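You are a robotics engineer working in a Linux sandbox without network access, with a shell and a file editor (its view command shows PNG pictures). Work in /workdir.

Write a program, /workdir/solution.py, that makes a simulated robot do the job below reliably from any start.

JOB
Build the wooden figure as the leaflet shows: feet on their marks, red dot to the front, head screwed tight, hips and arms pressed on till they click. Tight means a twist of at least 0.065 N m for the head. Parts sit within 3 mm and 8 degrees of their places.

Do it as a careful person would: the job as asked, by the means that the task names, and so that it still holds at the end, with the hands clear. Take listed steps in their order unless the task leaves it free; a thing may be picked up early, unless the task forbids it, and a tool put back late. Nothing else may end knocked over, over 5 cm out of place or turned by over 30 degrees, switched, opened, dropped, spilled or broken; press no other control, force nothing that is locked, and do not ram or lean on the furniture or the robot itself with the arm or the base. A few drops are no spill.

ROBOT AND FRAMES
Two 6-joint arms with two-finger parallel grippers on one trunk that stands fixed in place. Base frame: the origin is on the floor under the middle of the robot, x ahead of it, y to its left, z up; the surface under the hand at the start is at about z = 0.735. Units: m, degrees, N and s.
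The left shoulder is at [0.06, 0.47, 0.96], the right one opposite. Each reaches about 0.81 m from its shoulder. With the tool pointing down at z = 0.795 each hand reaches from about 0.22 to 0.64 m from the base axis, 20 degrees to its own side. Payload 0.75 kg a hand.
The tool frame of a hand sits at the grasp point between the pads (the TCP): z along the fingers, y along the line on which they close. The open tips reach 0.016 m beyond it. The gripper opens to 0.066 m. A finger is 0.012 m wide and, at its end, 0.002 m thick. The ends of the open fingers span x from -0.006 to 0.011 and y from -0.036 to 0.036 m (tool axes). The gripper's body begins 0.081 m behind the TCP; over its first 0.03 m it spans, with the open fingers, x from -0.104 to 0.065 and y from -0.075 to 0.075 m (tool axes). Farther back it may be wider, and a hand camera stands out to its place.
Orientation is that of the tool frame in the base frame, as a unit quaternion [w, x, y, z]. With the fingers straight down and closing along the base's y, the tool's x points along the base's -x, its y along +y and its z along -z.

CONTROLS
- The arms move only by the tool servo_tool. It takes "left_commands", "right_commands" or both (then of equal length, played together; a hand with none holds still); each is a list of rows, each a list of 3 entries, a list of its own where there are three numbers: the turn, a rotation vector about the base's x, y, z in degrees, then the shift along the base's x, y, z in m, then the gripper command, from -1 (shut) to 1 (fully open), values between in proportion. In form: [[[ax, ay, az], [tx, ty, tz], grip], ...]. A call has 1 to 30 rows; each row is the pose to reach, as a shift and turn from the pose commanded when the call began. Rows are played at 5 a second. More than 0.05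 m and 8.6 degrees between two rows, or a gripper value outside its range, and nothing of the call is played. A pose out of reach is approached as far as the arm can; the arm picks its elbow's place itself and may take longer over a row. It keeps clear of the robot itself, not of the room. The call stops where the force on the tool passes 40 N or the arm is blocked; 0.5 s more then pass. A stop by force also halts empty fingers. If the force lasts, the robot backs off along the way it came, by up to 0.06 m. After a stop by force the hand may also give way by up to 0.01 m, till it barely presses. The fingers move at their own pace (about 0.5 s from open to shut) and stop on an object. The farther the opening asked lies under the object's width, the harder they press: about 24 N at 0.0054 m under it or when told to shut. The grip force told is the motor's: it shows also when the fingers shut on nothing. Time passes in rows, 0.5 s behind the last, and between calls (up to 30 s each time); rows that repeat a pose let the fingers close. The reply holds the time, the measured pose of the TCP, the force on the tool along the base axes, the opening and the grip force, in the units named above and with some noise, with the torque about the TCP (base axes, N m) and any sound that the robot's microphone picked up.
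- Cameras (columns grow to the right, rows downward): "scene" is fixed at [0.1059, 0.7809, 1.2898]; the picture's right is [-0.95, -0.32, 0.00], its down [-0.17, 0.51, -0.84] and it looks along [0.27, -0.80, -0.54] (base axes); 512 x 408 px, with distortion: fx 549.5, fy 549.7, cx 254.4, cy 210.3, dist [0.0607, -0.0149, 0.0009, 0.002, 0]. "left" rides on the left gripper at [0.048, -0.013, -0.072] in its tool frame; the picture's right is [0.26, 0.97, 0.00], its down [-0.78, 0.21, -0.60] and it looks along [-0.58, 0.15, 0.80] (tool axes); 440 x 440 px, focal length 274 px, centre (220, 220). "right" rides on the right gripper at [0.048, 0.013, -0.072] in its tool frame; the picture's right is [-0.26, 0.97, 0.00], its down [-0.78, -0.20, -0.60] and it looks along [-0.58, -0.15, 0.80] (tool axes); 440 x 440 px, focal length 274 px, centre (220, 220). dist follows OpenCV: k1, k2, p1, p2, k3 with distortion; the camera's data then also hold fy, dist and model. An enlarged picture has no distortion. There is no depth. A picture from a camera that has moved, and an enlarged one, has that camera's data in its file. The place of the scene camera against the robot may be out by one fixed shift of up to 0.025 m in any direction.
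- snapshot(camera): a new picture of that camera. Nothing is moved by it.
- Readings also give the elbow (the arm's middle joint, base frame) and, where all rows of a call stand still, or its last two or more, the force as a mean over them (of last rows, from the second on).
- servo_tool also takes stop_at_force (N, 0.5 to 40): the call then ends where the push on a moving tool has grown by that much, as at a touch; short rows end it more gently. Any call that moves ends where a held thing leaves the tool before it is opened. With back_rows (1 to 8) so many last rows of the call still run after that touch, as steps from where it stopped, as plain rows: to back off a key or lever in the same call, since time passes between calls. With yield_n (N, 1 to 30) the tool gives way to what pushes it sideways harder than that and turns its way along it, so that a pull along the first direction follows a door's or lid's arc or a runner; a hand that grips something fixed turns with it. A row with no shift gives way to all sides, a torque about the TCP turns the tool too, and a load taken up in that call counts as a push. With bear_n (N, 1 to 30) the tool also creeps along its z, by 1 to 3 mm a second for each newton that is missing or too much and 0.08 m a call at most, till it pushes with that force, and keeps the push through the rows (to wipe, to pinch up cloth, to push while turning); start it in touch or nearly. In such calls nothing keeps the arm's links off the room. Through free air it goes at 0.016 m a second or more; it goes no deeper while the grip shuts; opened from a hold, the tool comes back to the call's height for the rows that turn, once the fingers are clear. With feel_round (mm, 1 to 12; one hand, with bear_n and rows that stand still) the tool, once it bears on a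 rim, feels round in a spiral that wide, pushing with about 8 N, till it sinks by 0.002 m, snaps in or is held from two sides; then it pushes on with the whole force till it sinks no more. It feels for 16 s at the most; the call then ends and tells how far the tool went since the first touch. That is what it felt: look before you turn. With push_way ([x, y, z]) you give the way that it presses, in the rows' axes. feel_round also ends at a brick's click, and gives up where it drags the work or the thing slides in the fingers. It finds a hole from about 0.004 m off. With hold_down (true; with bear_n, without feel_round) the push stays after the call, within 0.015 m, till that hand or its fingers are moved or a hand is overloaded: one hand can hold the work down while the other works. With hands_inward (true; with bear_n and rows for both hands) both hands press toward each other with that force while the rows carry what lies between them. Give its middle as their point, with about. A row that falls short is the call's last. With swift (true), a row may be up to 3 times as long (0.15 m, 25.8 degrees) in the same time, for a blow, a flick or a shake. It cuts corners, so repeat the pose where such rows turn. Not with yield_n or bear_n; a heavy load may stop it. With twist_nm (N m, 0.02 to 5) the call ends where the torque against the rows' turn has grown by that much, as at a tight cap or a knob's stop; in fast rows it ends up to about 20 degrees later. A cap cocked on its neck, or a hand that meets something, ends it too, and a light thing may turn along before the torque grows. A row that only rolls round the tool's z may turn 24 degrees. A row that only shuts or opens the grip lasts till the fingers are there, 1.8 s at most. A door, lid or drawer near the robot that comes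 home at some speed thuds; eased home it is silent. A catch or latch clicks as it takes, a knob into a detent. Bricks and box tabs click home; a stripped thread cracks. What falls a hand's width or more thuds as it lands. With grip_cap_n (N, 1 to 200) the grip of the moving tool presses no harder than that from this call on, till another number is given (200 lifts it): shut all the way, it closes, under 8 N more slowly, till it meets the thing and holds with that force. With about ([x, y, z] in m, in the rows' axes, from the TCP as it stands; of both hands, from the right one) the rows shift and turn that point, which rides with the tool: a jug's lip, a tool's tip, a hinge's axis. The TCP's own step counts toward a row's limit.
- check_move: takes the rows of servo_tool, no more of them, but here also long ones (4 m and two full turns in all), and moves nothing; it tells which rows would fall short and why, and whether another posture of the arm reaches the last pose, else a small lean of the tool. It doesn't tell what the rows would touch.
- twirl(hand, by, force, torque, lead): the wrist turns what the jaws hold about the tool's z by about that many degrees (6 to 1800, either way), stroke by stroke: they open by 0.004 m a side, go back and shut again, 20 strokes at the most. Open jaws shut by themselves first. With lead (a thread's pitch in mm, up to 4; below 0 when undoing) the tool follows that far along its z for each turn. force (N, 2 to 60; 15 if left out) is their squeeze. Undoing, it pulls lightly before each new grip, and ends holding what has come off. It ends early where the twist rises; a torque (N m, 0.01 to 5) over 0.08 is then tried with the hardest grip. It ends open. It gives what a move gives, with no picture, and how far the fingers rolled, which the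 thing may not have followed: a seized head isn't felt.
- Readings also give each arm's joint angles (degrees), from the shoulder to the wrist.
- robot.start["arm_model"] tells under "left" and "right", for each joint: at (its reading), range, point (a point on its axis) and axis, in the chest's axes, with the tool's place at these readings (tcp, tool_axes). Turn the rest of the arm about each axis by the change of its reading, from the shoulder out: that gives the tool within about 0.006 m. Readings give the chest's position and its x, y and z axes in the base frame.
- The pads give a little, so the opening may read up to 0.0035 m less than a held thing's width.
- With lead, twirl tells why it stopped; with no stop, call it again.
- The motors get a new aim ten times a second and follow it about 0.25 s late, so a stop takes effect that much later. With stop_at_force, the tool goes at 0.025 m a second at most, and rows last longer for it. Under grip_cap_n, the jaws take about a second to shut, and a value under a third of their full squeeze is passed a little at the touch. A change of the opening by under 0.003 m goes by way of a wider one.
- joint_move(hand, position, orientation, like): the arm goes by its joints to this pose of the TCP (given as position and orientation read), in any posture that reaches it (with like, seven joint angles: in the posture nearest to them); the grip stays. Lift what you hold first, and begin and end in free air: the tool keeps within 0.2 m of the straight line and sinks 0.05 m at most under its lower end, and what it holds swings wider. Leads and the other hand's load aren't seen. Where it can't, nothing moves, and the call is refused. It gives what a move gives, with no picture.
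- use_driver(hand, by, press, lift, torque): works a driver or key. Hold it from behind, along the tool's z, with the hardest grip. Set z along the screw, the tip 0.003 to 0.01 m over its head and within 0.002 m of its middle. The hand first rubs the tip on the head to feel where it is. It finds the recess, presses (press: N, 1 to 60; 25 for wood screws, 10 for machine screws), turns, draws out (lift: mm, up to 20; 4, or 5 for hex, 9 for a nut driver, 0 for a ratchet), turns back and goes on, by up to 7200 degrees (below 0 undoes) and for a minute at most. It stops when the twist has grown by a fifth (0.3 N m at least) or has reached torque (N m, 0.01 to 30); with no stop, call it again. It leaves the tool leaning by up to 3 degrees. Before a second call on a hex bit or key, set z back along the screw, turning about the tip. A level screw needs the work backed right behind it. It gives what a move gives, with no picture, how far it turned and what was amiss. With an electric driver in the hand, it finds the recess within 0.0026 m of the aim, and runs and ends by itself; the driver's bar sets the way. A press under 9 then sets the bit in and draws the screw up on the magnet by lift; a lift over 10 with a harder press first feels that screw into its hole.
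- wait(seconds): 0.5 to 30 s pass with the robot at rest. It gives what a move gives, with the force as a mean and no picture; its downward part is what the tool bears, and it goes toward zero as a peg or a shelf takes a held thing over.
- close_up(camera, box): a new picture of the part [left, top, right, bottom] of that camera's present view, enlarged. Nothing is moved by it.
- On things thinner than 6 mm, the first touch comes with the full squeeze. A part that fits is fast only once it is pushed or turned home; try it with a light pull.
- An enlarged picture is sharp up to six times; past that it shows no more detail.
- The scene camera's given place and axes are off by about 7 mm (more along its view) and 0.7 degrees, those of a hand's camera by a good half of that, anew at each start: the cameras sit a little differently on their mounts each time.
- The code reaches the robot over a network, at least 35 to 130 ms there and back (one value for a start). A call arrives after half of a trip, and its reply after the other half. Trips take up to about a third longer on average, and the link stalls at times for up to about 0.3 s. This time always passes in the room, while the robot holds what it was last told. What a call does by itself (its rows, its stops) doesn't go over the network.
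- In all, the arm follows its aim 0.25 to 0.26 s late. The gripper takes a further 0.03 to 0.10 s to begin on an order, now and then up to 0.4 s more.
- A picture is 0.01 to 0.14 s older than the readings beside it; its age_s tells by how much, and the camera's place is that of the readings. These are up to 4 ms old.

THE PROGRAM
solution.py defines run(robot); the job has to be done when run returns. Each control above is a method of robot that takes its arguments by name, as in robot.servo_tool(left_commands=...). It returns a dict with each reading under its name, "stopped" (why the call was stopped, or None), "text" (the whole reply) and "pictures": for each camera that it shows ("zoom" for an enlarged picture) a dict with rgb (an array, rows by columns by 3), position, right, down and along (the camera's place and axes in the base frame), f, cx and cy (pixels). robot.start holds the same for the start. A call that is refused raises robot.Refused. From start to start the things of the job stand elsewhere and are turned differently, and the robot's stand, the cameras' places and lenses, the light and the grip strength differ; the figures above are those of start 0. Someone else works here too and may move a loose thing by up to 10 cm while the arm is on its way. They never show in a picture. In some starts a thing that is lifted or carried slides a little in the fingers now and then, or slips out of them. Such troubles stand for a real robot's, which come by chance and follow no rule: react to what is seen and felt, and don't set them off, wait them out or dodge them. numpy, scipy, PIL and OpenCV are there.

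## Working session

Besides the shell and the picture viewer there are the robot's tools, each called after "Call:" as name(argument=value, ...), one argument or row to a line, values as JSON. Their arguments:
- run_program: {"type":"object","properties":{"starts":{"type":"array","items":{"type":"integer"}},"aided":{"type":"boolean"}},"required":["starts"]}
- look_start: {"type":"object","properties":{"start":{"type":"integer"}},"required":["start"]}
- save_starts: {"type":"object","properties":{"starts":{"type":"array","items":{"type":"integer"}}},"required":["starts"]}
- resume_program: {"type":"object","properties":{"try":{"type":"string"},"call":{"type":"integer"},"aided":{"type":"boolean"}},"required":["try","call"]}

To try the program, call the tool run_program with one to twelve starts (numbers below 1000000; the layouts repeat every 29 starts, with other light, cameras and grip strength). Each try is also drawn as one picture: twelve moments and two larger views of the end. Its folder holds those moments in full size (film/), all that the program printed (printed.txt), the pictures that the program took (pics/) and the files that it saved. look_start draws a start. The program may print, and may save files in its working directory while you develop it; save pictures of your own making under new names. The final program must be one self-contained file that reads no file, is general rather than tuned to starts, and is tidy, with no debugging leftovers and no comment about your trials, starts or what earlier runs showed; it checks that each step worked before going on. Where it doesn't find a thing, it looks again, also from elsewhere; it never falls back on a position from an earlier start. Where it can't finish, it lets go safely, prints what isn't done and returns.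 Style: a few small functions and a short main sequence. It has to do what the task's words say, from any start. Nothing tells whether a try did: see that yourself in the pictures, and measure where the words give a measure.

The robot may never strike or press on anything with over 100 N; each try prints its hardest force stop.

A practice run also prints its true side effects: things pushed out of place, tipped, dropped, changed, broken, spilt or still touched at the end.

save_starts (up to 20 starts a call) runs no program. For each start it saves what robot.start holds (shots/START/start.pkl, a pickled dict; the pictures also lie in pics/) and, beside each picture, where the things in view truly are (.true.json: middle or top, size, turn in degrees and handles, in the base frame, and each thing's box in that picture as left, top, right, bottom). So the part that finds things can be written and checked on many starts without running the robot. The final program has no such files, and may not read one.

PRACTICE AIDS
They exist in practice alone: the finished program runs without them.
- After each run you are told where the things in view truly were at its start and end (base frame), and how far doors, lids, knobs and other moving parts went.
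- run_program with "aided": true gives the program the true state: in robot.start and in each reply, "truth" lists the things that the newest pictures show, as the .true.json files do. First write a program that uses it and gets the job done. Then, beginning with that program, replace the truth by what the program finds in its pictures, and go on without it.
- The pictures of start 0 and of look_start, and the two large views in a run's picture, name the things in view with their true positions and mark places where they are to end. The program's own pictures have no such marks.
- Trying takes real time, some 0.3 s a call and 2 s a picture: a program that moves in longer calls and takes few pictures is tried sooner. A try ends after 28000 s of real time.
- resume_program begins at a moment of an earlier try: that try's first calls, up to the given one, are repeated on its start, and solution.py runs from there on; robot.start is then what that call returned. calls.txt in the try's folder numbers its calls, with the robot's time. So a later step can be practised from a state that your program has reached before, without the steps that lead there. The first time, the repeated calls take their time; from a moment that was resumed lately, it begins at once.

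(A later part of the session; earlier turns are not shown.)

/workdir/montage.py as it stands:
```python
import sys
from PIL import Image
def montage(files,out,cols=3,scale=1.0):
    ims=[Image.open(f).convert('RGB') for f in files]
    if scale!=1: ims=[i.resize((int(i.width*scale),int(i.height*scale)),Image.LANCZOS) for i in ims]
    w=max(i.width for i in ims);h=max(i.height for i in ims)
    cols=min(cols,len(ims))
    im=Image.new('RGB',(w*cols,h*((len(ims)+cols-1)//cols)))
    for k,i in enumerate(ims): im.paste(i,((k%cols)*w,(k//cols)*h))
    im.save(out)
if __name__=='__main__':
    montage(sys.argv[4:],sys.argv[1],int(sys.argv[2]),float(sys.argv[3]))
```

```bash
cd /workdir; cat src/e_world.py src/g_xidentify.py
```

```text
# ---------------------------------------------------------------- the table top, and moving clear of it

def gripper_balls():
    """Balls (x, y, z, radius, side of the finger that carries it) which fill a shut gripper, in m."""
    balls = []
    for z, s in itertools.product((14.5, 11, 6, 0, -8, -18, -30, -45, -60), (1, -1)):
        t = (16 - z) / 42
        r = max(1.5, 1.2 + 7.3 * t)
        balls += [(x, s * (0.7 + 11.7 * t), z, r, s) for x in np.linspace(0.8 * r - 1.3 - 15.5 * t, 8.9 + 9.2 * t - 0.8 * r, 3)]
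    balls += [(x, y, -94, 14, 0) for x in (-18, 18) for y in np.linspace(-65, 65, 8)]
    balls += [(0, y, -112, 30, 0) for y in (-48, -20, 20, 48)]
    balls += [(x, 0, -119, 34, 0) for x in (-80, -50)] + [(50, y, -84, 19, 0) for y in (-13, 13)]
    balls += [(0, 0, z, 46, 0) for z in (-130, -165, -200)]
    return np.array(balls) * [0.001, 0.001, 0.001, 0.001, 1]


BALLS = gripper_balls()
BALL_SKIN = unit(ball(1)[::3])


def gripper_centres(tools, openings):
    return apply(tools, BALLS[:, :3] + np.multiply.outer(openings, np.outer(BALLS[:, 4], [0, 0.5, 0])))


def arm_balls(hand, q, opening):
    """Centres and radii of balls that fill the gripper and the forearm at the joint angles q (n x 6)."""
    elbow, wrist, tool = (hand.stand @ T for T in links(hand.side, q + hand.offsets))
    forearm = np.linspace(wrist[:, :3, 3], elbow[:, :3, 3], 6, axis=1)[:, 1:]
    return np.concatenate([gripper_centres(tool, opening), forearm], 1), np.r_[BALLS[:, 3], [0.045] * 5]


class Thing:
    def __init__(self, name, pose):
        self.name, self.pose, self.shape = name, pose, SHAPES[name]

    @property
    def skin(self):
        return apply(self.pose, skin_of(self.shape))

    @property
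    def middle(self):
        points = self.skin
        return (points.min(0) + points.max(0)) / 2


class Room:
    """What a hand has to keep clear of: points of things, the table and the robot's own stand."""

    def __init__(self, points):
        self.tree = cKDTree(np.vstack(points + [[0, 0, 0]]))

    def distance(self, points, limit=0.08, lift=0.0):
        near = np.minimum(self.tree.query(points, distance_upper_bound=limit)[0], limit)
        stand = norm(np.maximum(points[..., ::2] - STAND, 0), axis=-1)
        column = np.hypot(norm(abs(points[..., :2]) - [0.06, 0.47], axis=-1), np.maximum(points[..., 2] - 0.97, 0))
        floor = points[..., 2] - TABLE
        return np.min([near, floor + lift * (floor > 0.0019), stand, column - 0.08], 0)

    def clearance(self, hand, q, opening, load=None, lift=0.0):
        """The least gap at each of the joint angles q; load holds points that ride on the tool."""
        centres, radii = arm_balls(hand, q, opening)
        small = radii < 0.0125
        gaps = [(self.distance(centres[:, small], 0.04, lift) - radii[small]).min(1),
                (self.distance(centres[:, ~small], 0.078) - radii[~small] - 0.003).min(1)]
        if load is not None:
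            gaps.append(self.distance(apply(hand.tool_at(q), load), 0.03).min(1))
        return np.min(gaps, 0)


def arm_skin(hand, q, opening, margin=0.012):
    centres, radii = arm_balls(hand, np.reshape(q, (-1, 6)), opening)
    return thinned((centres[:, :, None] + (radii[:, None, None] + margin) * BALL_SKIN).reshape(-1, 3), 0.008)


# A part, what it goes onto, its place in the figure (mm), and how far it slides down from the tip that it meets.
Step = namedtuple("Step", "name support place slide")
STEPS = [Step("shin", "base", (13, 0, 0), 123.5), Step("shin", "base", (-13, 0, 0), 123.5),
         Step("thigh", "base", (13, 0, 56), 67.5), Step("thigh", "base", (-13, 0, 56), 67.5),
         Step("hips", "base", (0, 0, 112), 11.5), Step("waist", "hips", (0, 0, 140), 75),
         Step("chest", "hips", (0, 0, 154), 61), Step("neck", "hips", (0, 0, 196), 19), Step("head", "hips", (0, 0, 207), 8),
         Step("hanging arm", "chest", (36, 0, 188), 9.6), Step("waving arm", "chest", (-36, 0, 188), 9.6)]
SLIDING, CLICKING = ("thigh", "waist", "neck"), ("hips", "hanging arm", "waving arm")
ROUND = (*SLIDING, "head")
SLACK = np.array([0.006, 0.006, 0.035, 0.0004, 0.0004, 0.0004, 0.008, 0.008, 0.06, 0.0003, 0.0003, 0.0004])


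def frames_of(base, slack):
    """The figure's frame as the base, the hips and the chest carry it, given the slack of the last two."""
    hips = base @ shift(0, 0, 0.118) @ twist(slack[:6]) @ shift(0, 0, -0.118)
    return {"base": base, "hips": hips, "chest": hips @ shift(0, 0, 0.175) @ twist(slack[6:]) @ shift(0, 0, -0.175)}


def ceiling():
    """Points above all that may be on the table, with the leaflet at its back."""
    x, y = grid(np.arange(0.2, 0.8, 0.012), np.arange(-0.4, 0.6, 0.012))
    return np.c_[x, y, np.clip(0.88 + 1.6 * (x - 0.5) + 0.9 * np.maximum(-0.2 - y, 0), 0.88, 1.02)]


class World:
    """The base's pose, the steps that are done on it, the loose parts, and points of everything else."""

    def __init__(self):
        self.base, self.slack, self.done, self.loose = None, np.zeros(12), [], []
        self.fixed, self.ground, self.handled, self.clicks, self.setbacks = ceiling(), None, None, 0, 0

    def bodies(self, base, slack):
        """The (shape, pose) of the base and the parts on it; the neck has too much play to be traced."""
        frames = frames_of(base, slack)
        return [(SHAPES["base"], base)] + [
            ((BACKGROUND if step.name == "neck" else SHAPES)[step.name],
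             frames.get(step.name, frames[step.support]) @ shift(*np.array(step.place) / 1000)) for step in self.done]

    @property
    def figure(self):
        if self.base is None:
            return []
        names = ["base"] + [step.name for step in self.done]
        return [Thing(name, pose) for name, (_, pose) in zip(names, self.bodies(self.base, self.slack))]

    def built_shape(self):
        """The lumps of the parts on the base, in the base's frame."""
        return [Lump(apply(pose, lump.points) * 1000, lump.kind, lump.traced)
                for shape, pose in self.bodies(np.eye(4), self.slack)[1:] for lump in shape]

    def seat(self, step):
        """The pose that the step's part is to have: on its support, and square to the base."""
        seat = frames_of(self.base, self.slack)[step.support] @ shift(*np.array(step.place) / 1000)
        return seat @ spin(2, heading((inv(seat) @ self.base)[:, 0]))

    def tip(self, step):
        return apply(self.seat(step), UP * (step.slide - 8.6 * step.name.endswith("arm")) / 1000)

    def holds(self, name, pose):
        """Whether a part at this pose is on the rod, spine or peg where the next step wants it."""
        step = STEPS[len(self.done)]
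        if self.base is None or name != step.name:
            return False
        offset = apply(inv(self.seat(step)), pose[:3, 3])
        return norm(offset[:2]) < 0.004 and -0.006 < offset[2] < step.slide / 1000 - 0.002

    def finish(self, thing):
        """Notes that a loose part is in its place, which completes the next step."""
        self.loose.remove(thing)
        self.done.append(STEPS[len(self.done)])
        self.base, self.setbacks = settled(self.base), 0

    def room(self, without=(), hand=None):
        """The obstacles but for some things; with a hand, its other hand is one of them."""
        points = [self.fixed] + [thing.skin for thing in self.figure + self.loose if thing not in without]
        return Room(points + ([arm_skin(hand.other, hand.other.q, hand.other.opening)] if hand else []))

    def background(self, without=()):
        return [(BACKGROUND[thing.name], thing.pose) for thing in self.figure + self.loose if thing not in without]


def level(base):
    """The base's pose as it stands flat on the table."""
    return shift(*base[:2, 3], DISC) @ spin(2, heading(base[:, 0]))


def perched(base):
    """Whether the base rests on something else than the table."""
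    return base[2, 3] > DISC + 0.0035


def settled(base):
    return base if perched(base) else level(base)


def load_of(thing, hold):
    """Sparse points of a thing in the frame of the tool that holds it."""
    return thinned(apply(hold, skin_of(thing.shape)), 0.007)


def home(hand):
    """A pose high up at the side, from which the camera overlooks the middle of the table."""
    return placed(tool_turn(78 * SIDE[hand.side], -3), [0.28, -0.36 * SIDE[hand.side], 1.08])


def detours(hand, T):
    """Joint angles of poses above the pose T, behind it, nearer to the shoulder, and up and aside."""
    inward = unit((shoulder(hand.side) - T[:3, 3]) * [1, 1, 0])
    ways = [height * UP - back * T[:3, 2] + near * inward for height, back, near in [
        (0.05, 0, 0), (0.02, 0.05, 0), (0.11, 0, 0), (0, 0.12, 0), (0.08, 0.04, 0.04), (0.18, 0, 0.03), (0.24, 0, 0.08)]]
    q, room = hand.solve(placed(T, T[:3, 3] + np.vstack([ways, rings([(0.05, 0.05), (0.15, 0.08)], count=6)])))
    return list(q[room > 0])


def route(hand, room, start, goal, opening, load=None):
    """The shortest of a few joint paths that keeps a margin, save near its ends, or None."""
    ends, rest = np.array([start, goal]), hand.solve(home(hand))[0]
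    at_ends, places = room.clearance(hand, ends, opening, load), hand.tool_at(ends)[:, :3, 3]
    checked = {}

    def clear(a, b, margin):
        key = a.tobytes() + b.tobytes()
        if key not in checked:
            q = hand.spaced([a, b], 0.014, 5)
            away = norm(hand.tool_at(q)[:, None, :3, 3] - places, axis=2)
            gaps = room.clearance(hand, q, opening, load)
            checked[key] = gaps[gaps <= (np.minimum(at_ends, 0.012) - 0.002 + 0.2 * away).min(1)].min(initial=1)
        return checked[key] > margin

    for margin in (0.02, 0.009, 0.003):
        if clear(start, goal, margin):
            return hand.spaced([start, goal], 0.028, 6)
        first, last = ([q] + [d for d in detours(hand, hand.tool_at(q)) if clear(q, d, margin)] for q in ends)
        choices = [[a, *middle, b] for a in first for b in last for middle in ([], [rest], [(a + b + rest) / 3])]
        choices.sort(key=lambda c: (abs(np.diff([start, *c, goal], axis=0)) * [3, 3, 2, 1, 1, 0.7]).max(1).sum())
        for corners in choices:
            if all(clear(a, b, margin) for a, b in itertools.pairwise(corners)):
                return hand.spaced([start, *corners, goal], 0.028, 6)


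def travel(world, hand, goal, within=0.004, has_priority=True):
    """Takes a hand to a pose along a free path; the other hand makes way where it has to."""
    q, reach = hand.solve(goal)
    if reach < -rad(3):
        raise Trouble(f"a place is out of the {hand.side} hand's reach")
    if norm(gap(hand.tool, goal) * [0.05, 0.05, 0.05, 1, 1, 1]) < within:
        return
    load = load_of(hand.held, hand.hold) if hand.held else None
    path = route(hand, world.room([hand.held], hand), hand.q, q, hand.opening, load)
    if path is None and has_priority and hand.other.grip > -1:
        travel(world, hand.other, home(hand.other), 0.025, has_priority=False)
        path = route(hand, world.room([hand.held], hand), hand.q, q, hand.opening, load)
    if path is None:
        raise Trouble(f"there is no free path for the {hand.side} hand")
    hand.play(path)
    if hand.settle(goal, within) > within + 0.008:
        raise Trouble(f"the {hand.side} hand did not get to its place")


def travel_home(world, hand):
    travel(world, hand, home(hand), 0.025)


# ---------------------------------------------------------------- telling which part rests where, and how

REVERSIBLE = ("waist", "neck")
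COMPASS = np.float32(rings([(0, 1)], count=16)[:, :2])


@cache
def key_points(name):
    """The middle of a part's wood, and about it: its outermost points, points all over it, and points on its metal."""
    wood, metal = (np.vstack([lump.skin for lump in SHAPES[name] if lump.kind == kind] + [np.zeros((0, 3))])
                   for kind in ("wood", "metal"))
    groups = thinned(wood[(wood @ ball(1).T).argmax(0)], 0.002), thinned(wood, 0.012), thinned(metal, 0.012)
    return wood.mean(0), *(np.float32(points - wood.mean(0)) for points in groups)


def likeness(images, name, poses):
    """How well a part with its middle at each of the poses explains the wood and the thin things in the pictures."""
    score = 0
    for view, wood, thin, blur in images:
        corners, skin, metal = (view.project(apply(np.float32(inv(view.camera) @ poses), points)) for points in key_points(name)[1:])
        rim = np.take_along_axis(corners, (COMPASS @ np.float32(corners).transpose(0, 2, 1)).argmax(2)[..., None], 1)
        score += (sample(wood, rim - blur * COMPASS) - sample(wood, rim + blur * COMPASS)).mean(1) + 0.5 * sample(wood, skin).mean(1)
        score += sample(thin, metal).mean(1) if metal.size else 0
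    return score


def guesses(views, spot, names):
    """For each kind of part the pose at a spot that looks likeliest, bred from random ones."""
    scales, stages = [view.f / norm(view.camera[:3, 3] - spot) for view in views], []
    thins = [soft(cv2.absdiff(view.rgb, cv2.medianBlur(view.rgb, int(0.016 * scale) | 1)).max(2) / 25 - 0.8) * ~view.masked
             for view, scale in zip(views, scales)]
    for size, keep in ((0.004, 40), (0.003, 30), (0.002, 20), (0.0015, 12), (0.001, 8), (0.001, 1)):
        stages.append((size, keep, [(view, *(cv2.GaussianBlur(np.float32(image), (0, 0), size * scale)
                                             for image in (view.woodenness / 100, thin)), size * scale)
                                    for view, thin, scale in zip(views, thins, scales)]))
    for name in names:
        middle, corners, _, metal = key_points(name)
        tilt = RANDOM.choice([0, 20, 40, 60, 90, 90, 90, 180], 1000)
        poses = spin(2, RANDOM.uniform(0, 7, 1000)) @ spin(0, rad(tilt)) @ spin(2, RANDOM.integers(0, 12, 1000) * np.pi / 6)
        lift = np.outer(-apply(poses, corners)[..., 2].min(1), UP)
        poses = placed(poses, spot + lift + RANDOM.normal(0, [0.004, 0.004, 0], (1000, 3)))
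        for size, keep, images in stages:
            best = poses[np.argsort(-likeness(images, name, poses))[:keep]]
            steps = RANDOM.normal(0, [size / 4 / np.vstack([corners, metal]).std()] * 3 + [size / 2] * 3, (240, 6))
            poses = np.array([*best, *map(nudge, itertools.cycle(best), steps)])
        yield Thing(name, best[0] @ shift(*-middle))


def pivoted(thing, turn):
    """The same part, turned about the middle of its wood; the turn is given in its own axes."""
    middle = shift(*key_points(thing.name)[0])
    return Thing(thing.name, thing.pose @ middle @ turn @ inv(middle))


def flipped(thing, axis):
    return pivoted(thing, spin(axis, np.pi))


def explained(views, thing):
    """The area of wood, less that of other things, which a part covers in the pictures."""
    total = 0.0
    for view in views:
        mask = np.zeros(view.size[::-1], np.uint8)
        for lump in thing.shape:
            if lump.kind == "wood":
                paint(mask, view.pixels(apply(thing.pose, lump.points)))
        total += view.woodenness[mask > 0].sum() * (norm(view.camera[:3, 3] - thing.middle) / view.f) ** 2
    return total


def share(support):
    """The share of an outline that was found in the pictures."""
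    good, total = np.sum(support, 0)
    return good / max(total, 25)


def refine(world, views, thing, spread, reaches):
    """Fits a part's pose to pictures, which may each be shifted a little; gives the share of its outline found."""
    centre, around = shift(*thing.middle), world.background([thing])

    def moved(x):
        return nudge(centre, x) @ inv(centre) @ thing.pose

    def scene(x):
        things = [(thing.shape, moved(x))] + around
        return [view.bodies(things, view.camera @ shift(*slip, 0)) for view, slip in zip(views, x[6:].reshape(-1, 2))]

    result = fit(views, scene, np.r_[spread, [0.001 if views[1:] else 1e-6] * 2 * len(views)], reaches)
    thing.pose = moved(result.x)
    return share([support[0] for support in result.support])


def dot_evidence(views, chest):
    """Above 0 where the pictures show the red dot on the chest's front, below 0 where they show that it is not."""
    patch, seen = apply(chest.pose, box((-0.002, 0, 0.002), (0.0145,), (0.0245, 0.0267, 0.029))), [0.0]
    for view in views:
        if unit(view.camera[:3, 3] - patch[4]) @ chest.pose[:3, 1] > 0.3 and view.sees(patch[4]):
            seen.append(sample(view.classes("red", "wood"), view.pixels(patch[None])).mean((0, 1)) @ [3, -1])
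    return sum(seen)


def dot_balance(views, chest):
    return dot_evidence(views, chest) - dot_evidence(views, flipped(chest, 2))


def toe_shows(views, shin):
    """Whether none of the pictures shows something else than wood where a shin's toe should be."""
    toe = apply(shin.pose, box((-0.002, 0.002), (0.015, 0.018, 0.021), (0.004,)))
    return all(sample(np.float32(view.woodenness), view.pixels(toe[None])).mean() > -30 for view in views)


def rested(thing, down):
    """The part as it rests on the ground, on the face that bears it best of those that look about that way."""
    middle = key_points(thing.name)[0]
    faces = ConvexHull(np.vstack([lump.points for lump in thing.shape]) - middle).equations
    *normal, depth = faces[np.where(faces[:, :3] @ down > np.cos(rad(15)), faces[:, 3], -1).argmax()]
    axis = np.cross(normal, -thing.pose[2, :3])
    thing = pivoted(thing, twist(np.r_[unit(axis) * np.arctan2(norm(axis), -thing.pose[2, :3] @ normal), 0, 0, 0]))
    lowest = apply(thing.pose, middle)[2] + depth
    return Thing(thing.name, raised(thing.pose, min((floor - lowest for floor in (TABLE, BOARD, DISC)), key=abs)))


def identify(world, views, spot, names):
    """The part that suits a spot best, and the share of its outline that is found."""
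    found, reaches = {}, [0.006, 0.004, 0.003, 0.002, 0.001, 0.0007]

    def trial(thing):
        if max(found.values(), default=0) < 0.68:
            found[thing] = refine(world, views, thing, [0.15] * 3 + [0.004] * 3, reaches)

    for guess in sorted(guesses(views, spot, names), key=lambda thing: -explained(views, thing))[:3]:
        for axis in {"head": [0], "thigh": [0], "hips": [0], "chest": [0, 1]}.get(guess.name, []):
            trial(flipped(guess, axis))
        trial(guess)
    for _ in range(10 * (max(found.values()) > 0.15)):
        thing = max(found, key=found.get)
        trial(pivoted(thing, twist(np.r_[RANDOM.normal(0, 0.011 / np.ptp(thing.skin, axis=0).max(), 3), 0, 0, 0])))
    best = max(found, key=found.get)
    for down, bonus in [(-best.pose[2, :3], 0.08)] + [(-UP, 0.12)] * (best.name in REVERSIBLE):
        thing = rested(best, down)
        found[thing] = refine(world, views, thing, [1e-5, 1e-5, 0.1, 0.004, 0.004, 1e-6], reaches[2:]) + bonus
    thing, score = max(found.items(), key=lambda item: item[1])
    if thing.name == "chest":
        evidence = dot_balance(views, thing)
        return thing if evidence > 0 else flipped(thing, 2), score * (abs(evidence) > 0.6)
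    return flipped(thing, 0) if thing.name in REVERSIBLE and thing.pose[2, 2] < 0 else thing, score


def close_views(views, spot):
    """One picture from each of the places that show a spot best."""
    views = sorted((view for view in views if view.sees(spot + 0.01 * UP)), key=lambda view: norm(view.pixels(spot + 0.025 * UP) - view.size / 2))
    return [view for k, view in enumerate(views) if all(norm(view.camera - other.camera) > 0.01 for other in views[:k])][:6]


def missing_parts(world):
    names = [step.name for step in STEPS[len(world.done):]]
    for thing in world.loose:
        names.remove(thing.name)
    return names


def adopt_parts(world, views, spots):
    """Adds to the loose parts those missing ones that the pictures show at the spots."""
    names = sorted(set(missing_parts(world)))
    found = [identify(world, shown, spot, names) for spot in spots if len(shown := close_views(views, spot)) > 1]
    for thing, score in sorted(found, key=lambda f: -f[1]):
        apart = all(np.median(cKDTree(other.skin).query(thing.skin)[0]) > 0.006 for other in world.loose)
        if score > (0.38 if thing.name == "chest" else 0.5) and apart and thing.name in missing_parts(world):
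            world.loose.append(thing)


def survey(world, hands):
    """Finds the things on the table and every part that is not yet on the figure."""
    wide, close = [], []
    for attempt in range(4):
        if attempt != 1:
            world.fixed = ceiling()
            area = plane((0.2, -0.32), (0.67, 0.43), 0.04, TABLE).reshape(-1, 3)
            wide += [hand.look() for hand, _ in visit(world, covering_views(world, hands, area, 6 if attempt else 11))]
        map_table(world, wide)
        world.loose = [thing for thing in world.loose if attempt or explained(wide, thing) >= 0]
        spots, fixed = wooden_spots(world, wide), world.fixed
        world.fixed = np.vstack([fixed] + [spots + height * UP for height in np.arange(0, 0.11, 0.01)])
        needed = len(spots) and missing_parts(world)
        for hand, points in visit(world, covering_views(world, hands, spots + 0.025 * UP, 12) if needed else []):
            wide.append(hand.look())
            close += [hand.look(point, 0.06) for point in points]
        adopt_parts(world, close, spots)
        if not missing_parts(world):
            return map_table(world, wide)
    raise Trouble(f"these parts are nowhere to be seen: {', '.join(missing_parts(world))}")


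def inspect(world, hands):
    """Finds the figure anew, and the next step's part too if that is already on it."""
    step, sightings, views = STEPS[len(world.done)], [], []
    untouched = [thing for thing in world.loose if thing is not world.handled and thing.name != step.name]
    world.fixed, world.loose = ceiling(), untouched
    afar = next(filter(None, (find_base(world, hand, world.base[:3, 3]) for hand in hands)), None)
    world.base = settled((afar or search_base(world, hands)[1])[0])
    world.loose = untouched + [Thing(step.name, world.seat(step))]
    points = np.array([world.base[:3, 3], world.loose[-1].middle])
    for hand, _ in visit(world, covering_views(world, hands, points, 5)):
        sightings += [found[0] for found in [find_base(world, hand, points[0])] if found]
        views.append(hand.look(points[1], 0.075))
    if sightings:
        world.base = settled(min(sightings, key=lambda a: sum(norm(a - b) for b in sightings)))
    world.loose, turns = untouched, spin(2, rad(np.arange(0, 360, {"shin": 20, "chest": 90}.get(step.name, 360))))
    found = {thing: refine(world, views, thing, [0.01, 0.01, 0.2, 0.001, 0.001, 0.004], [0.005, 0.003, 0.002, 0.001, 0.0007])
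             for height in (0.002, 0.041)[:1 + (step.name == "chest")]
             for thing in (Thing(step.name, raised(world.seat(step) @ turn, height)) for turn in turns)}
    thing = max(found, key=lambda thing: found[thing] + 0.05 * (step.name == "chest") * dot_balance(views, thing))
    if found[thing] > 0.4 and explained(views, thing) > 0:
        world.loose.append(thing)
        if step.name in SLIDING and norm(gap(world.seat(step), thing.pose)[3:]) < 0.003:
            world.finish(thing)
```

```bash
cd /workdir; cat dev/common.py dev/full.py; cat tmp/lg.py tmp/ck.py tmp/t21.py; ls runs/023_start4 | head -40; ls runs/023_start4/dbg | wc -l
```

```text
# ======== DEV ========
import pickle,time,traceback,os,sys
np.set_printoptions(precision=2,suppress=True,linewidth=200)
MM=np.array([57.2958]*3+[1000]*3)
class D: n=0;calls=0;rig=None;truth={};log=None;tag='';views=[];save_fits=True
def dbg(*a):
    if D.log is None: D.log=open('log.txt','a',buffering=1)
    print(f"[{D.calls} {D.rig.readings.get('time_s',0) if D.rig else 0:.0f}s cpu{time.process_time():.0f}]",*a,file=D.log)
_call=Rig.call
def call(self,control,**k):
    D.rig=self;r=_call(self,control,**k);D.calls+=1
    for t in r.get('truth') or []: D.truth[(t['name'],)+((tuple(np.round(t['centre'],2)),) if t['name'] in('thigh','shin with foot') else ())]=t
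    extra=[l for l in r['text'].split('\n') if l and not l.startswith(('stops so far','time_s','left_','right_','chest ','left joints allow','right joints allow','truth')) ]
    if control in('snapshot','close_up'): extra=[l for l in extra if 'click' in l or 'sound' in l or 'thud' in l]
    if extra or r['stopped']: dbg('   ',control,{a:b for a,b in k.items() if 'commands' not in a},r['stopped'],' | '.join(extra)[:600])
    return r
Rig.call=call
def overlay(view,bodies):
    im=view.rgb.copy()
    for r in visible_edges(view,bodies,6):
        u=view.project(apply(bodies[int(r[0])][1],r[2:5]));cv2.circle(im,tuple(np.rint(u*8).astype(int)),7,[(0,255,0),(255,0,255),(255,0,0),(0,255,255),(255,0,0)][int(r[1])],-1,cv2.LINE_AA,3)
    return im[::-1,::-1].copy()
def shot(name,ims):
    os.makedirs('dbg',exist_ok=True);D.n+=1
    cv2.imwrite(f'dbg/{D.calls:04d}_{D.n:03d}_{name}.jpg',np.hstack(ims)[...,::-1],[1,88])
def checkpoint(name,rig,world,**extra):
    st=dict(hands=[{k:v for k,v in h.__dict__.items() if k not in('rig','held','look')} for h in rig.hands],held=[world.loose.index(h.held) if h.held in world.loose else None for h in rig.hands],
            things=[{k:v for k,v in t.__dict__.items() if k!='shape'} for t in world.loose],ndone=len(world.done),world={k:v for k,v in world.__dict__.items() if k not in('done','loose','handled')},handled=world.loose.index(world.handled) if world.handled in world.loose else None,
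            readings={k:v for k,v in rig.readings.items() if k not in('pictures','arm_model') and 'times' not in k},calls=D.calls,clicks=rig.clicks,extra=extra)
    pickle.dump(st,open(f'ck_{D.calls:04d}_{name}.pkl','wb'));dbg('CHECKPOINT',name,D.calls)
def restore(robot,path):
    st=pickle.load(open(path,'rb'));robot.start.update({**st['readings'],**robot.start});rig=Rig(robot);world=World();D.calls=st['calls'];D.rig=rig;rig.clicks=st['clicks']
    things=[]
    for d in st['things']: t=Thing(d['name'],d['pose']);t.__dict__.update(d);things.append(t)
    world.__dict__.update(st['world'])
    world.done=STEPS[:st['ndone']];world.loose=things;world.handled=None if st.get('handled') is None else things[st['handled']]
    for h,d,k in zip(rig.hands,st['hands'],st['held']): h.__dict__.update(d);h.held=None if k is None else things[k]
    return rig,world,st['extra']
def tr(name):
    t=[t for t in D.rig.readings.get('truth') or [] if t['name']==name]
    return t and (t[0]['centre'],t[0].get('yaw'),t[0].get('tilt'))
NAMES={'shin with foot':'shin','thigh':'thigh','waist ball':'waist','chest piece':'chest','neck':'neck','hips with spine':'hips','head':'head','hanging arm':'hanging arm','waving arm':'waving arm'}
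def truth_world(world,truth):
    world.loose=[];fixed=[]
    for t in truth:
        n=NAMES.get(t['name']);c=t['centre'];R=spin(2,rad(t.get('yaw',0)+180))
        if n and n.endswith('arm'):
            mid=(11.9,-43.6) if n[0]=='h' else (-34.9,20.4)
            world.loose.append(Thing(n,shift(c[0],c[1],.7425)@R@spin(0,np.pi/2)@shift(-mid[0]/1e3,0,-mid[1]/1e3)))
        elif n:
            h={'shin':56,'thigh':56,'waist':14,'chest':42,'neck':11,'hips':103,'head':34}[n]/2000
            world.loose.append(Thing(n,shift(*c)@R@spin(0,rad(t['tilt']))@shift(0,-.009*(n=='shin'),-h)))
        elif 'board' in t['name']:
            s=t['size'];fixed.append(apply(shift(c[0],c[1],TABLE)@R,Lump(box((-s[0]*500,s[0]*500),(-s[1]*500,s[1]*500),(0,12))).skin))
        elif t['name']=='leaflet':
            u,v=np.mgrid[-.21:.21:.008,-1:1:.02];fixed.append(apply(shift(c[0],c[1],TABLE)@R,np.c_[u.ravel(),v.ravel()*.0965,(1-abs(v.ravel()))*.265]))
        elif 'shirt' in t['name']:
            u,v=np.mgrid[-.12:.12:.008,-.11:.11:.008];fixed.append(np.c_[c[0]+u.ravel(),c[1]+v.ravel(),0*u.ravel()+.8])
    world.fixed=np.vstack(fixed)
def fdebug(): pass
def wrap_log(owner,name,fmt):
    f=getattr(owner,name) if owner else globals()[name]
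    def g(*a,**k):
        r=f(*a,**k);s=fmt(r,*a,**k)
        if s: dbg(name,s)
        return r
    if owner: setattr(owner,name,g)
    else: globals()[name]=g
def on_figure():
    T=D.rig.readings.get('truth') or [];b=[t for t in T if t['name']=='figure base']
    if b: D.base=b[0]
    if not hasattr(D,'base'): return ''
    B=shift(*D.base['centre'][:2],DISC)@spin(2,rad(D.base['yaw']+180));o=[]
    for t in T:
        p=apply(inv(B),np.array(t['centre']))*1e3
        if t['name'] in NAMES and norm(p[:2])<(90 if p[2]>60 else 40): o.append(f"{t['name'][:3]}({p[0]:.0f},{p[1]:.0f},{p[2]:.0f} y{(t.get('yaw',0)-D.base['yaw']+180)%360-180:.0f} t{t.get('tilt')})")
    return f"base{D.base['centre'][:2]} y{D.base['yaw']} "+' '.join(o)
def mlog(r,s,*a,**k):
    w,h=s.world,s.hand;things=[(s.thing.shape,h.tool@h.hold)]+w.bodies(w.base,w.slack)
    shot(s.thing.name.split()[0],[overlay(v,v.bodies(things,nudge(v.camera,s.bias*(n>0)))) for n,v in enumerate(s.views)])
    return f'{np.round(r,2)} miss {s.miss()*MM} hips {w.slack[:3]*57.3} chest {w.slack[6:9]*57.3}'
wrap_log(Fitting,'measure',mlog)
_lm=Fitting.look_at_marks
def lam(s):
    b=s.world.base;V=[];L=Hand.look;Hand.look=lambda *a:V.append(L(*a)) or V[-1]
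    try: _lm(s)
    finally: Hand.look=L
    shot('marks',[overlay(v,v.bodies([(SHAPES['base'][:2],s.world.base)]+s.world.background()[1:])) for v in V]);dbg('marks',f'{deg(heading(b[:,0]))-180:.1f} -> {deg(heading(s.world.base[:,0]))-180:.1f}',tr('figure base'))
Fitting.look_at_marks=lam
wrap_log(None,'toe_shows',lambda r,V,s:str([round(float(sample(np.float32(v.woodenness),v.pixels(apply(s.pose,box((-0.002, 0.002), (0.015, 0.018, 0.021), (0.004,)))[None])).mean())) for v in V]))
wrap_log(Fitting,'engage',lambda r,s:f'miss {s.miss()*MM}')
wrap_log(Fitting,'lower',lambda r,s,h:f'{h} miss {s.miss()*MM}')
wrap_log(Fitting,'check',lambda r,s,l:f'{"OK" if r else "OFF"} {s.step.name} miss {s.miss()*MM} TRUE {on_figure()}')
wrap_log(Hand,'roll',lambda r,h,a,s,**k:k and f'{deg(a):.0f} q6 {deg(h.q[5]):.0f} z {h.tool[2,3]:.4f} M {h.read("moment")}')
wrap_log(None,'set_down',lambda r,w,h,g:f'at {g[:3,3]} miss')
wrap_log(None,'grasp',lambda r,w,p:f'{p.thing.name} width {p.hand.opening*1e3:.1f}/{p.width*1e3:.1f} hold err {gap(inv(p.held),p.hand.hold)*MM} skew {deg(norm(turn_of(p.held@inv(p.grasp)))):.0f}')
wrap_log(None,'best_of',lambda p,w,P:(f'{p.thing.name} {p.hand.side} score {p.score:.2f} at {p.thing.middle} lean {lean_of(p.thing.pose@p.grasp):.0f}->{lean_of(p.goal@p.grasp):.0f} goal {p.goal[:3,3]}'+(' HANDOVER' if p.then else '') if p else f'none of {len(P)}'))
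def flog(r,w,h,e=None):
    return w.base is not None and (f'{h.side} '+(f'{gap(w.base,r[0])*MM}' if r else 'NOT FOUND'))
wrap_log(None,'find_base',flog)
_refind=refind
def refind(world,hand,thing,reaches):
    p=thing.pose.copy();look=hand.look;V=[];hand.look=lambda *a:V.append(look(*a)) or V[-1]
    try: r=_refind(world,hand,thing,reaches)
    finally: del hand.look
    shot('find',[overlay(V[0],V[0].bodies([(thing.shape,thing.pose)]+world.background([thing])))]);dbg('refind',thing.name,round(r,2),gap(p,thing.pose)*MM);return r
def pack(V): return [(None,{k:x for k,x in v.__dict__.items() if k in('rgb','f','centre','size','camera','cast')},[T for _,T in v.fingers]+[inv(v.camera)@T for _,T in v.other_hand]) for v in V]
_map=map_table
def map_table(world,views): D.wide=views;return _map(world,views)
_adopt=adopt_parts
def adopt_parts(world,views,spots):
    before=[(t.name,t.pose) for t in world.loose];_adopt(world,views,spots);o=[]
    T=[t for t in D.truth.values() if t['name'] in NAMES]
    for g in world.loose:
        t=min(T,key=lambda t:norm(t['centre'][:2]-g.middle[:2])) if T else None;tl=deg(np.arccos(np.clip(g.pose[2,2],-1,1)))
        if t and (NAMES[t['name']]!=g.name or norm(t['centre'][:2]-g.middle[:2])>.02 or abs(tl-t['tilt'])>3): o.append(f"{g.name} {tl:.0f} vs {t['name']} {t['tilt']}")
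    dbg('adopt spots',len(spots),'missing',missing_parts(world),'odd',o)
    if not before or o or missing_parts(world): pickle.dump((pack(D.wide+views),list(D.truth.values()),world.base,len(world.done)),open(f'survey_{D.calls:04d}.pkl','wb'))
_init=Trouble.__init__
def tinit(self,*a):
    _init(self,*a);dbg('TROUBLE',*a,[f.name for f in traceback.extract_stack()[:-1] if f.filename.endswith('solution.py') and f.name not in('g','run','<genexpr>')][-5:],'TRUE',on_figure())
    D.troubles.append(str(a[0])[:40])
Trouble.__init__=tinit
D.troubles=[]
class Cap(BaseException): pass
def staged(name,label):
    f=globals()[name]
    def g(world,hands,*a):
        checkpoint(label(world),hands[0].rig,world);return f(world,hands,*a)
    globals()[name]=g
staged('carry_out',lambda w:f'step{len(w.done)}');staged('shift_base',lambda w:'shift');staged('survey',lambda w:'survey');staged('clear_hands',lambda w:'clear')
_build=build
def build(world,hands):
    stage,D.stage=getattr(D,'stage',None),None
    if D.rig and (D.rig.readings['time_s']-D.t0>getattr(D,'limit',1700) or D.troubles and D.troubles.count(D.troubles[-1])>=3): raise Cap
    try:
        if stage is None: return _build(world,hands)
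        if stage=='clear': return _build(world,hands)
        if stage=='survey': survey(world,hands)
        if stage in('survey','shift') and not world.done: shift_base(world,hands)
        if missing_parts(world): survey(world,hands)
        for step in STEPS[len(world.done):]: carry_out(world,hands,step)
    except Trouble: raise
    except Exception: dbg('EXC',traceback.format_exc());raise
_run=run
def run(robot):
    global Rig,World
    if robot.start['time_s']>1:
        import glob
        for path in sorted(glob.glob('/workdir/runs/*/ck_*_*.pkl'),reverse=True):
            r=pickle.load(open(path,'rb'))['readings']
            if abs(r['time_s']-robot.start['time_s'])<3 and norm(np.r_[r['left_position'],r['right_position']]-np.r_[robot.start['left_position'],robot.start['right_position']])<0.002: break
        else: print('no checkpoint');return
        rig,world,_=restore(robot,path);D.stage=path.split('_')[-1][:-4];dbg('RESUME',path);Rig,World=(lambda r:rig),(lambda:world)
    D.t0=robot.start['time_s']
    try: _run(robot)
    except Cap: print('CAPPED')
    dbg('END',on_figure())
import sys,re
d,a,b=sys.argv[1],int(sys.argv[2]),int(sys.argv[3]);pat=sys.argv[4] if len(sys.argv)>4 else '.';w=int(sys.argv[5]) if len(sys.argv)>5 else 200
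for l in open(f'/workdir/runs/{d}/log.txt'):
    m=re.match(r'\[(\d+) (\d+)s cpu\d+\] (.*)',l)
    if not m: continue
    if a<=int(m[1])<=b and re.search(pat,m[3]): print(m[1],re.sub(r'\s+',' ',m[3].replace("'build', ",'').replace('the commanded pose is now the measured one',''))[:w])
exec(open('/workdir/tmp/lib.py').read())
class FakeR:
    Refused=Exception
    def __init__(s,start): s.start=start
def ck(run,call):
    path=glob.glob(f'/workdir/runs/{run}/ck_{call:04d}_*.pkl')[0] if isinstance(call,int) else sorted(glob.glob(f'/workdir/runs/{run}/ck_*_{call}.pkl'))[0]
    st=pickle.load(open(path,'rb'));rig=Rig(FakeR(st['readings']));w=World();w.__dict__.update(st['world']);w.done=STEPS[:st['ndone']]
    w.loose=[Thing(d['name'],d['pose']) for d in st['things']]
    for h,d,k in zip(rig.hands,st['hands'],st['held']): h.__dict__.update(d);h.held=None if k is None else w.loose[k]
    return rig,w,st['readings'].get('truth')
def part(w,name): return [t for t in w.loose if t.name==name][0]
exec(open('/workdir/tmp/ck.py').read())
import json,time
def pview(run,call,hand,other_tool=None):
    C=[int(l.split()[0]) for l in open(f'/workdir/runs/{run}/calls.txt') if l.split()[-1] in('snapshot','close_up')];F=sorted(glob.glob(f'/workdir/runs/{run}/pics/*.json'),key=lambda f:int(f.split('/')[-1].split('_')[0]));F=[f for f in F if '/000_' not in f];f=F[C.index(call)];j=json.load(open(f));j['rgb']=cv2.imread(f[:-5]+'.png')[...,::-1]
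    C=np.eye(4);C[:3,:3]=np.array([j['right'],j['down'],j['along']]).T;u,_,v=np.linalg.svd(C[:3,:3]);C[:3,:3]=u@v;C[:3,3]=j['position']
    tool=hand.tool_at(joints(hand.side,C@inv(camera_mount(hand.side)))[0]);return j,tool
def scene_at(run,ckc,calls,side,opening):
    rig,w,T=ck(run,ckc);h=[x for x in rig.hands if x.side==side][0];rig.readings[side+'_grip_width']=opening
    P=[pview(run,c,x) for c,x in zip(calls,(h,h.other))];V=[]
    for (j,t),(_,to),x in zip(P,P[::-1],(h,h.other)):
        V.append(View(j,t@x.mount,x.cast,x.gripper(inv(x.mount)),x.other.gripper(to,FINGERS)+[(GRIPPER_BODY,to)]))
    return w,V
if __name__=='__main__':
    w,V=scene_at('022_start5',638,(637,638),'left',.05)
    seat=w.seat(STEPS[6]);w.done=STEPS[:6];ims=[]
    for y0,R in ((0,FINE),(4,FINE),(0,COARSE+FINE[2:]),(10,FINE)):
        c=Thing('chest',seat@spin(2,rad(y0)));t=time.time();s=refine(w,V,c,[.05]*3+[.002]*3,R);print(y0,round(s,2),gap(seat,c.pose)*[57,57,57,1e3,1e3,1e3],round(time.time()-t,2))
        ims+=[overlay(v,v.bodies([(c.shape,c.pose)]+w.bodies(w.base,w.slack))) for v in V]
    sheet(ims,4,.7)
calls.txt
ck_0037_survey.pkl
ck_0150_shift.pkl
ck_0187_step0.pkl
ck_0226_step1.pkl
ck_0293_step2.pkl
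ck_0336_step3.pkl
ck_0381_step4.pkl
ck_0429_step5.pkl
ck_0466_step6.pkl
ck_0509_step7.pkl
ck_0554_step8.pkl
ck_0676_step9.pkl
ck_0737_step10.pkl
ck_0790_clear.pkl
dbg
film
film.png
log.txt
pics
printed.txt
solution.py
survey_0150.pkl
101
```

```bash
cd /workdir; python3 tmp/lg.py runs/023_start4 150 300 . 200 | head -90
```

```text
Traceback (most recent call last):
  File "/workdir/tmp/lg.py", line 3, in <module>
    for l in open(f'/workdir/runs/{d}/log.txt'):
             ~~~~^^^^^^^^^^^^^^^^^^^^^^^^^^^^^^
FileNotFoundError: [Errno 2] No such file or directory: '/workdir/runs/runs/023_start4/log.txt'
```

```bash
cd /workdir; python3 tmp/lg.py 023_start4 150 300 . 200 | head -90; ls runs/023_start4/dbg | awk -F_ '$1>=226 && $1<=293'
```

```text
150 adopt spots 11 missing [] odd []
150 CHECKPOINT shift 150
150 best_of chest right score 4.58 at [0.34 0.05 0.76] lean 20->20 goal [ 0.27 -0.12 0.73]
153 refind chest 0.72 [-0.04 0.01 0.12 0.04 0.25 -0.18]
155 refind chest 0.74 [ 0.02 0.01 -0.21 -0.02 0.08 -0.05]
157 grasp chest width 27.5/29.2 hold err [0.19 0.36 0.11 0.89 0. 0.37] skew 0
165 set_down at [ 0.27 -0.12 0.73] miss
166 refind chest 0.77 [-0.03 -0.04 -0.18 0.26 0.16 -0.21]
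166 best_of base left score 4.58 at [0.51 0.09 0.81] lean 20->20 goal [0.32 0.04 0.76]
170 refind base 0.81 [ 0.01 0.14 -0.16 0.26 0.14 0.22]
173 refind base 0.84 [-0.05 0.05 0.03 0.01 -0.05 0.27]
179 grasp base width 29.6/29.6 hold err [ 0.1 -0.09 0.09 -2.13 0. -2.28] skew 0
186 set_down at [0.32 0.04 0.76] miss
187 refind base 0.85 [-0.15 -0.1 -7.61 -1.07 0.5 0.3 ]
187 best_of none of 0
187 CHECKPOINT step0 187
187 best_of shin left score 4.59 at [0.3 0.14 0.76] lean 10->10 goal [0.32 0.05 0.76]
190 refind shin 0.84 [ 0.05 0. 0.1 -0.13 1.01 -0.16]
192 refind shin 0.87 [ 0.04 -0.13 -1.13 -0.26 -0.03 0.1 ]
198 grasp shin width 16.4/17.1 hold err [-0.13 0.16 0.18 1.42 0. -1.55] skew 0
200 find_base right [-0.2 0.15 -0.42 -0.38 -2.61 0.97]
206 measure [0.72 0.77] miss [ 0.95 0.38 1.36 0.12 -0.68 139.36] hips [0. 0. 0.] chest [0. 0. 0.]
208 measure [0.69 0.83] miss [ 0.81 0.02 4.65 0.61 -0.74 138.62] hips [0. 0. 0.] chest [0. 0. 0.]
208 toe_shows [100, 100]
212 measure [0.73 0.86] miss [ 0.5 -0.37 -0.44 1.86 2.12 126.33] hips [0. 0. 0.] chest [0. 0. 0.]
214 engage miss [ -0.11 0.29 0.21 -1.81 -1.01 117.24]
219 lower 0.003 miss [-0.33 0.53 0.12 -1.5 -2.6 4.56]
221 measure [0.73 0.85] miss [-0.27 0.29 1.32 0.12 0.42 6.39] hips [0. 0. 0.] chest [0. 0. 0.]
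222 lower -0.004 miss [-0.77 0.64 0.35 -2.69 -2.77 2.05]
226 measure [0.69 0.8 ] miss [-0.47 0.66 3.27 -0.38 -0.43 0.07] hips [0. 0. 0.] chest [0. 0. 0.]
226 toe_shows [100, 100]
226 check OK shin miss [-0.47 0.66 3.27 -0.38 -0.43 0.07] TRUE base[0.311, 0.037] y-101.0 shi(13,9,28 y1 t0)
226 CHECKPOINT step1 226
226 best_of none of 0
226 best_of shin left score 9.41 at [0.57 0.27 0.75] lean 16->49 goal [ 0.28 -0.15 0.84] HANDOVER
232 refind shin 0.64 [ 0. 0.01 -0.17 0.7 -0.55 0.03]
234 refind shin 0.65 [ 0.01 -0.03 -0.07 0.1 0.44 0.14]
240 grasp shin width 13.7/14.0 hold err [-0.05 -0.03 -0.05 0.08 0. 0.79] skew 0
250 refind shin 0.28 [-0.18 0.17 1.08 0.32 -2.71 -3.49]
252 refind shin 0.25 [ 0.28 -0.16 -0.05 0.12 0.24 -0.28]
255 grasp shin width 15.3/17.1 hold err [-0.23 0.09 -0.15 0.56 0. -1.15] skew 0
264 find_base left NOT FOUND
269 measure [0.49 0.72] miss [ 0.29 -0.87 0.79 3.53 3.54 137.5 ] hips [0. 0. 0.] chest [0. 0. 0.]
271 measure [0.51 0.86] miss [ 0.17 -1.47 1.29 4.03 3.12 137.83] hips [0. 0. 0.] chest [0. 0. 0.]
271 toe_shows [-27, 100]
274 measure [0.47 0.84] miss [ 0.32 0.25 -0.21 -0.67 -0.71 129.74] hips [0. 0. 0.] chest [0. 0. 0.]
280 measure [0.47 0.81] miss [ -0.91 -0.8 0.3 0.95 -0.36 119.26] hips [0. 0. 0.] chest [0. 0. 0.]
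280 engage miss [ -0.91 -0.8 0.3 0.95 -0.36 119.26]
286 lower 0.003 miss [-0.27 -0.34 0.61 1.32 -0.35 6.36]
288 measure [0.45 0.8 ] miss [-0.96 0.16 1.01 0.66 -0.71 6.73] hips [0. 0. 0.] chest [0. 0. 0.]
289 lower -0.004 miss [-0.31 -0.23 0.57 1.31 -0.57 0.64]
293 measure [0.52 0.78] miss [-1.3 0.27 0.51 0.42 -0.62 0.02] hips [0. 0. 0.] chest [0. 0. 0.]
293 toe_shows [33, 0]
293 check OK shin miss [-1.3 0.27 0.51 0.42 -0.62 0.02] TRUE base[0.312, 0.038] y-101.0 shi(-17,8,28 y35 t0) shi(13,9,28 y1 t0)
293 CHECKPOINT step2 293
293 best_of thigh left score 4.65 at [0.52 0.34 0.76] lean 20->20 goal [0.32 0.05 0.81]
297 refind thigh 0.83 [-0.23 -0.08 -0.11 1.07 0.49 0.34]
299 refind thigh 0.91 [-0.1 0. 0.33 -0.53 -0.45 -0.04]
0226_013_shin.jpg
0232_014_find.jpg
0234_015_find.jpg
0250_016_find.jpg
0252_017_find.jpg
0269_018_shin.jpg
0271_019_shin.jpg
0274_020_shin.jpg
0280_021_shin.jpg
0288_022_shin.jpg
0293_023_shin.jpg
```

```bash
cd /workdir; cd runs/023_start4/dbg; python3 ../../../montage.py /workdir/tmp/m.png 3 0.8 0232* 0234* 0250* ; python3 ../../../montage.py /workdir/tmp/m2.png 1 0.8 0271* 0288* 0293*
```

```text
(no output)
```

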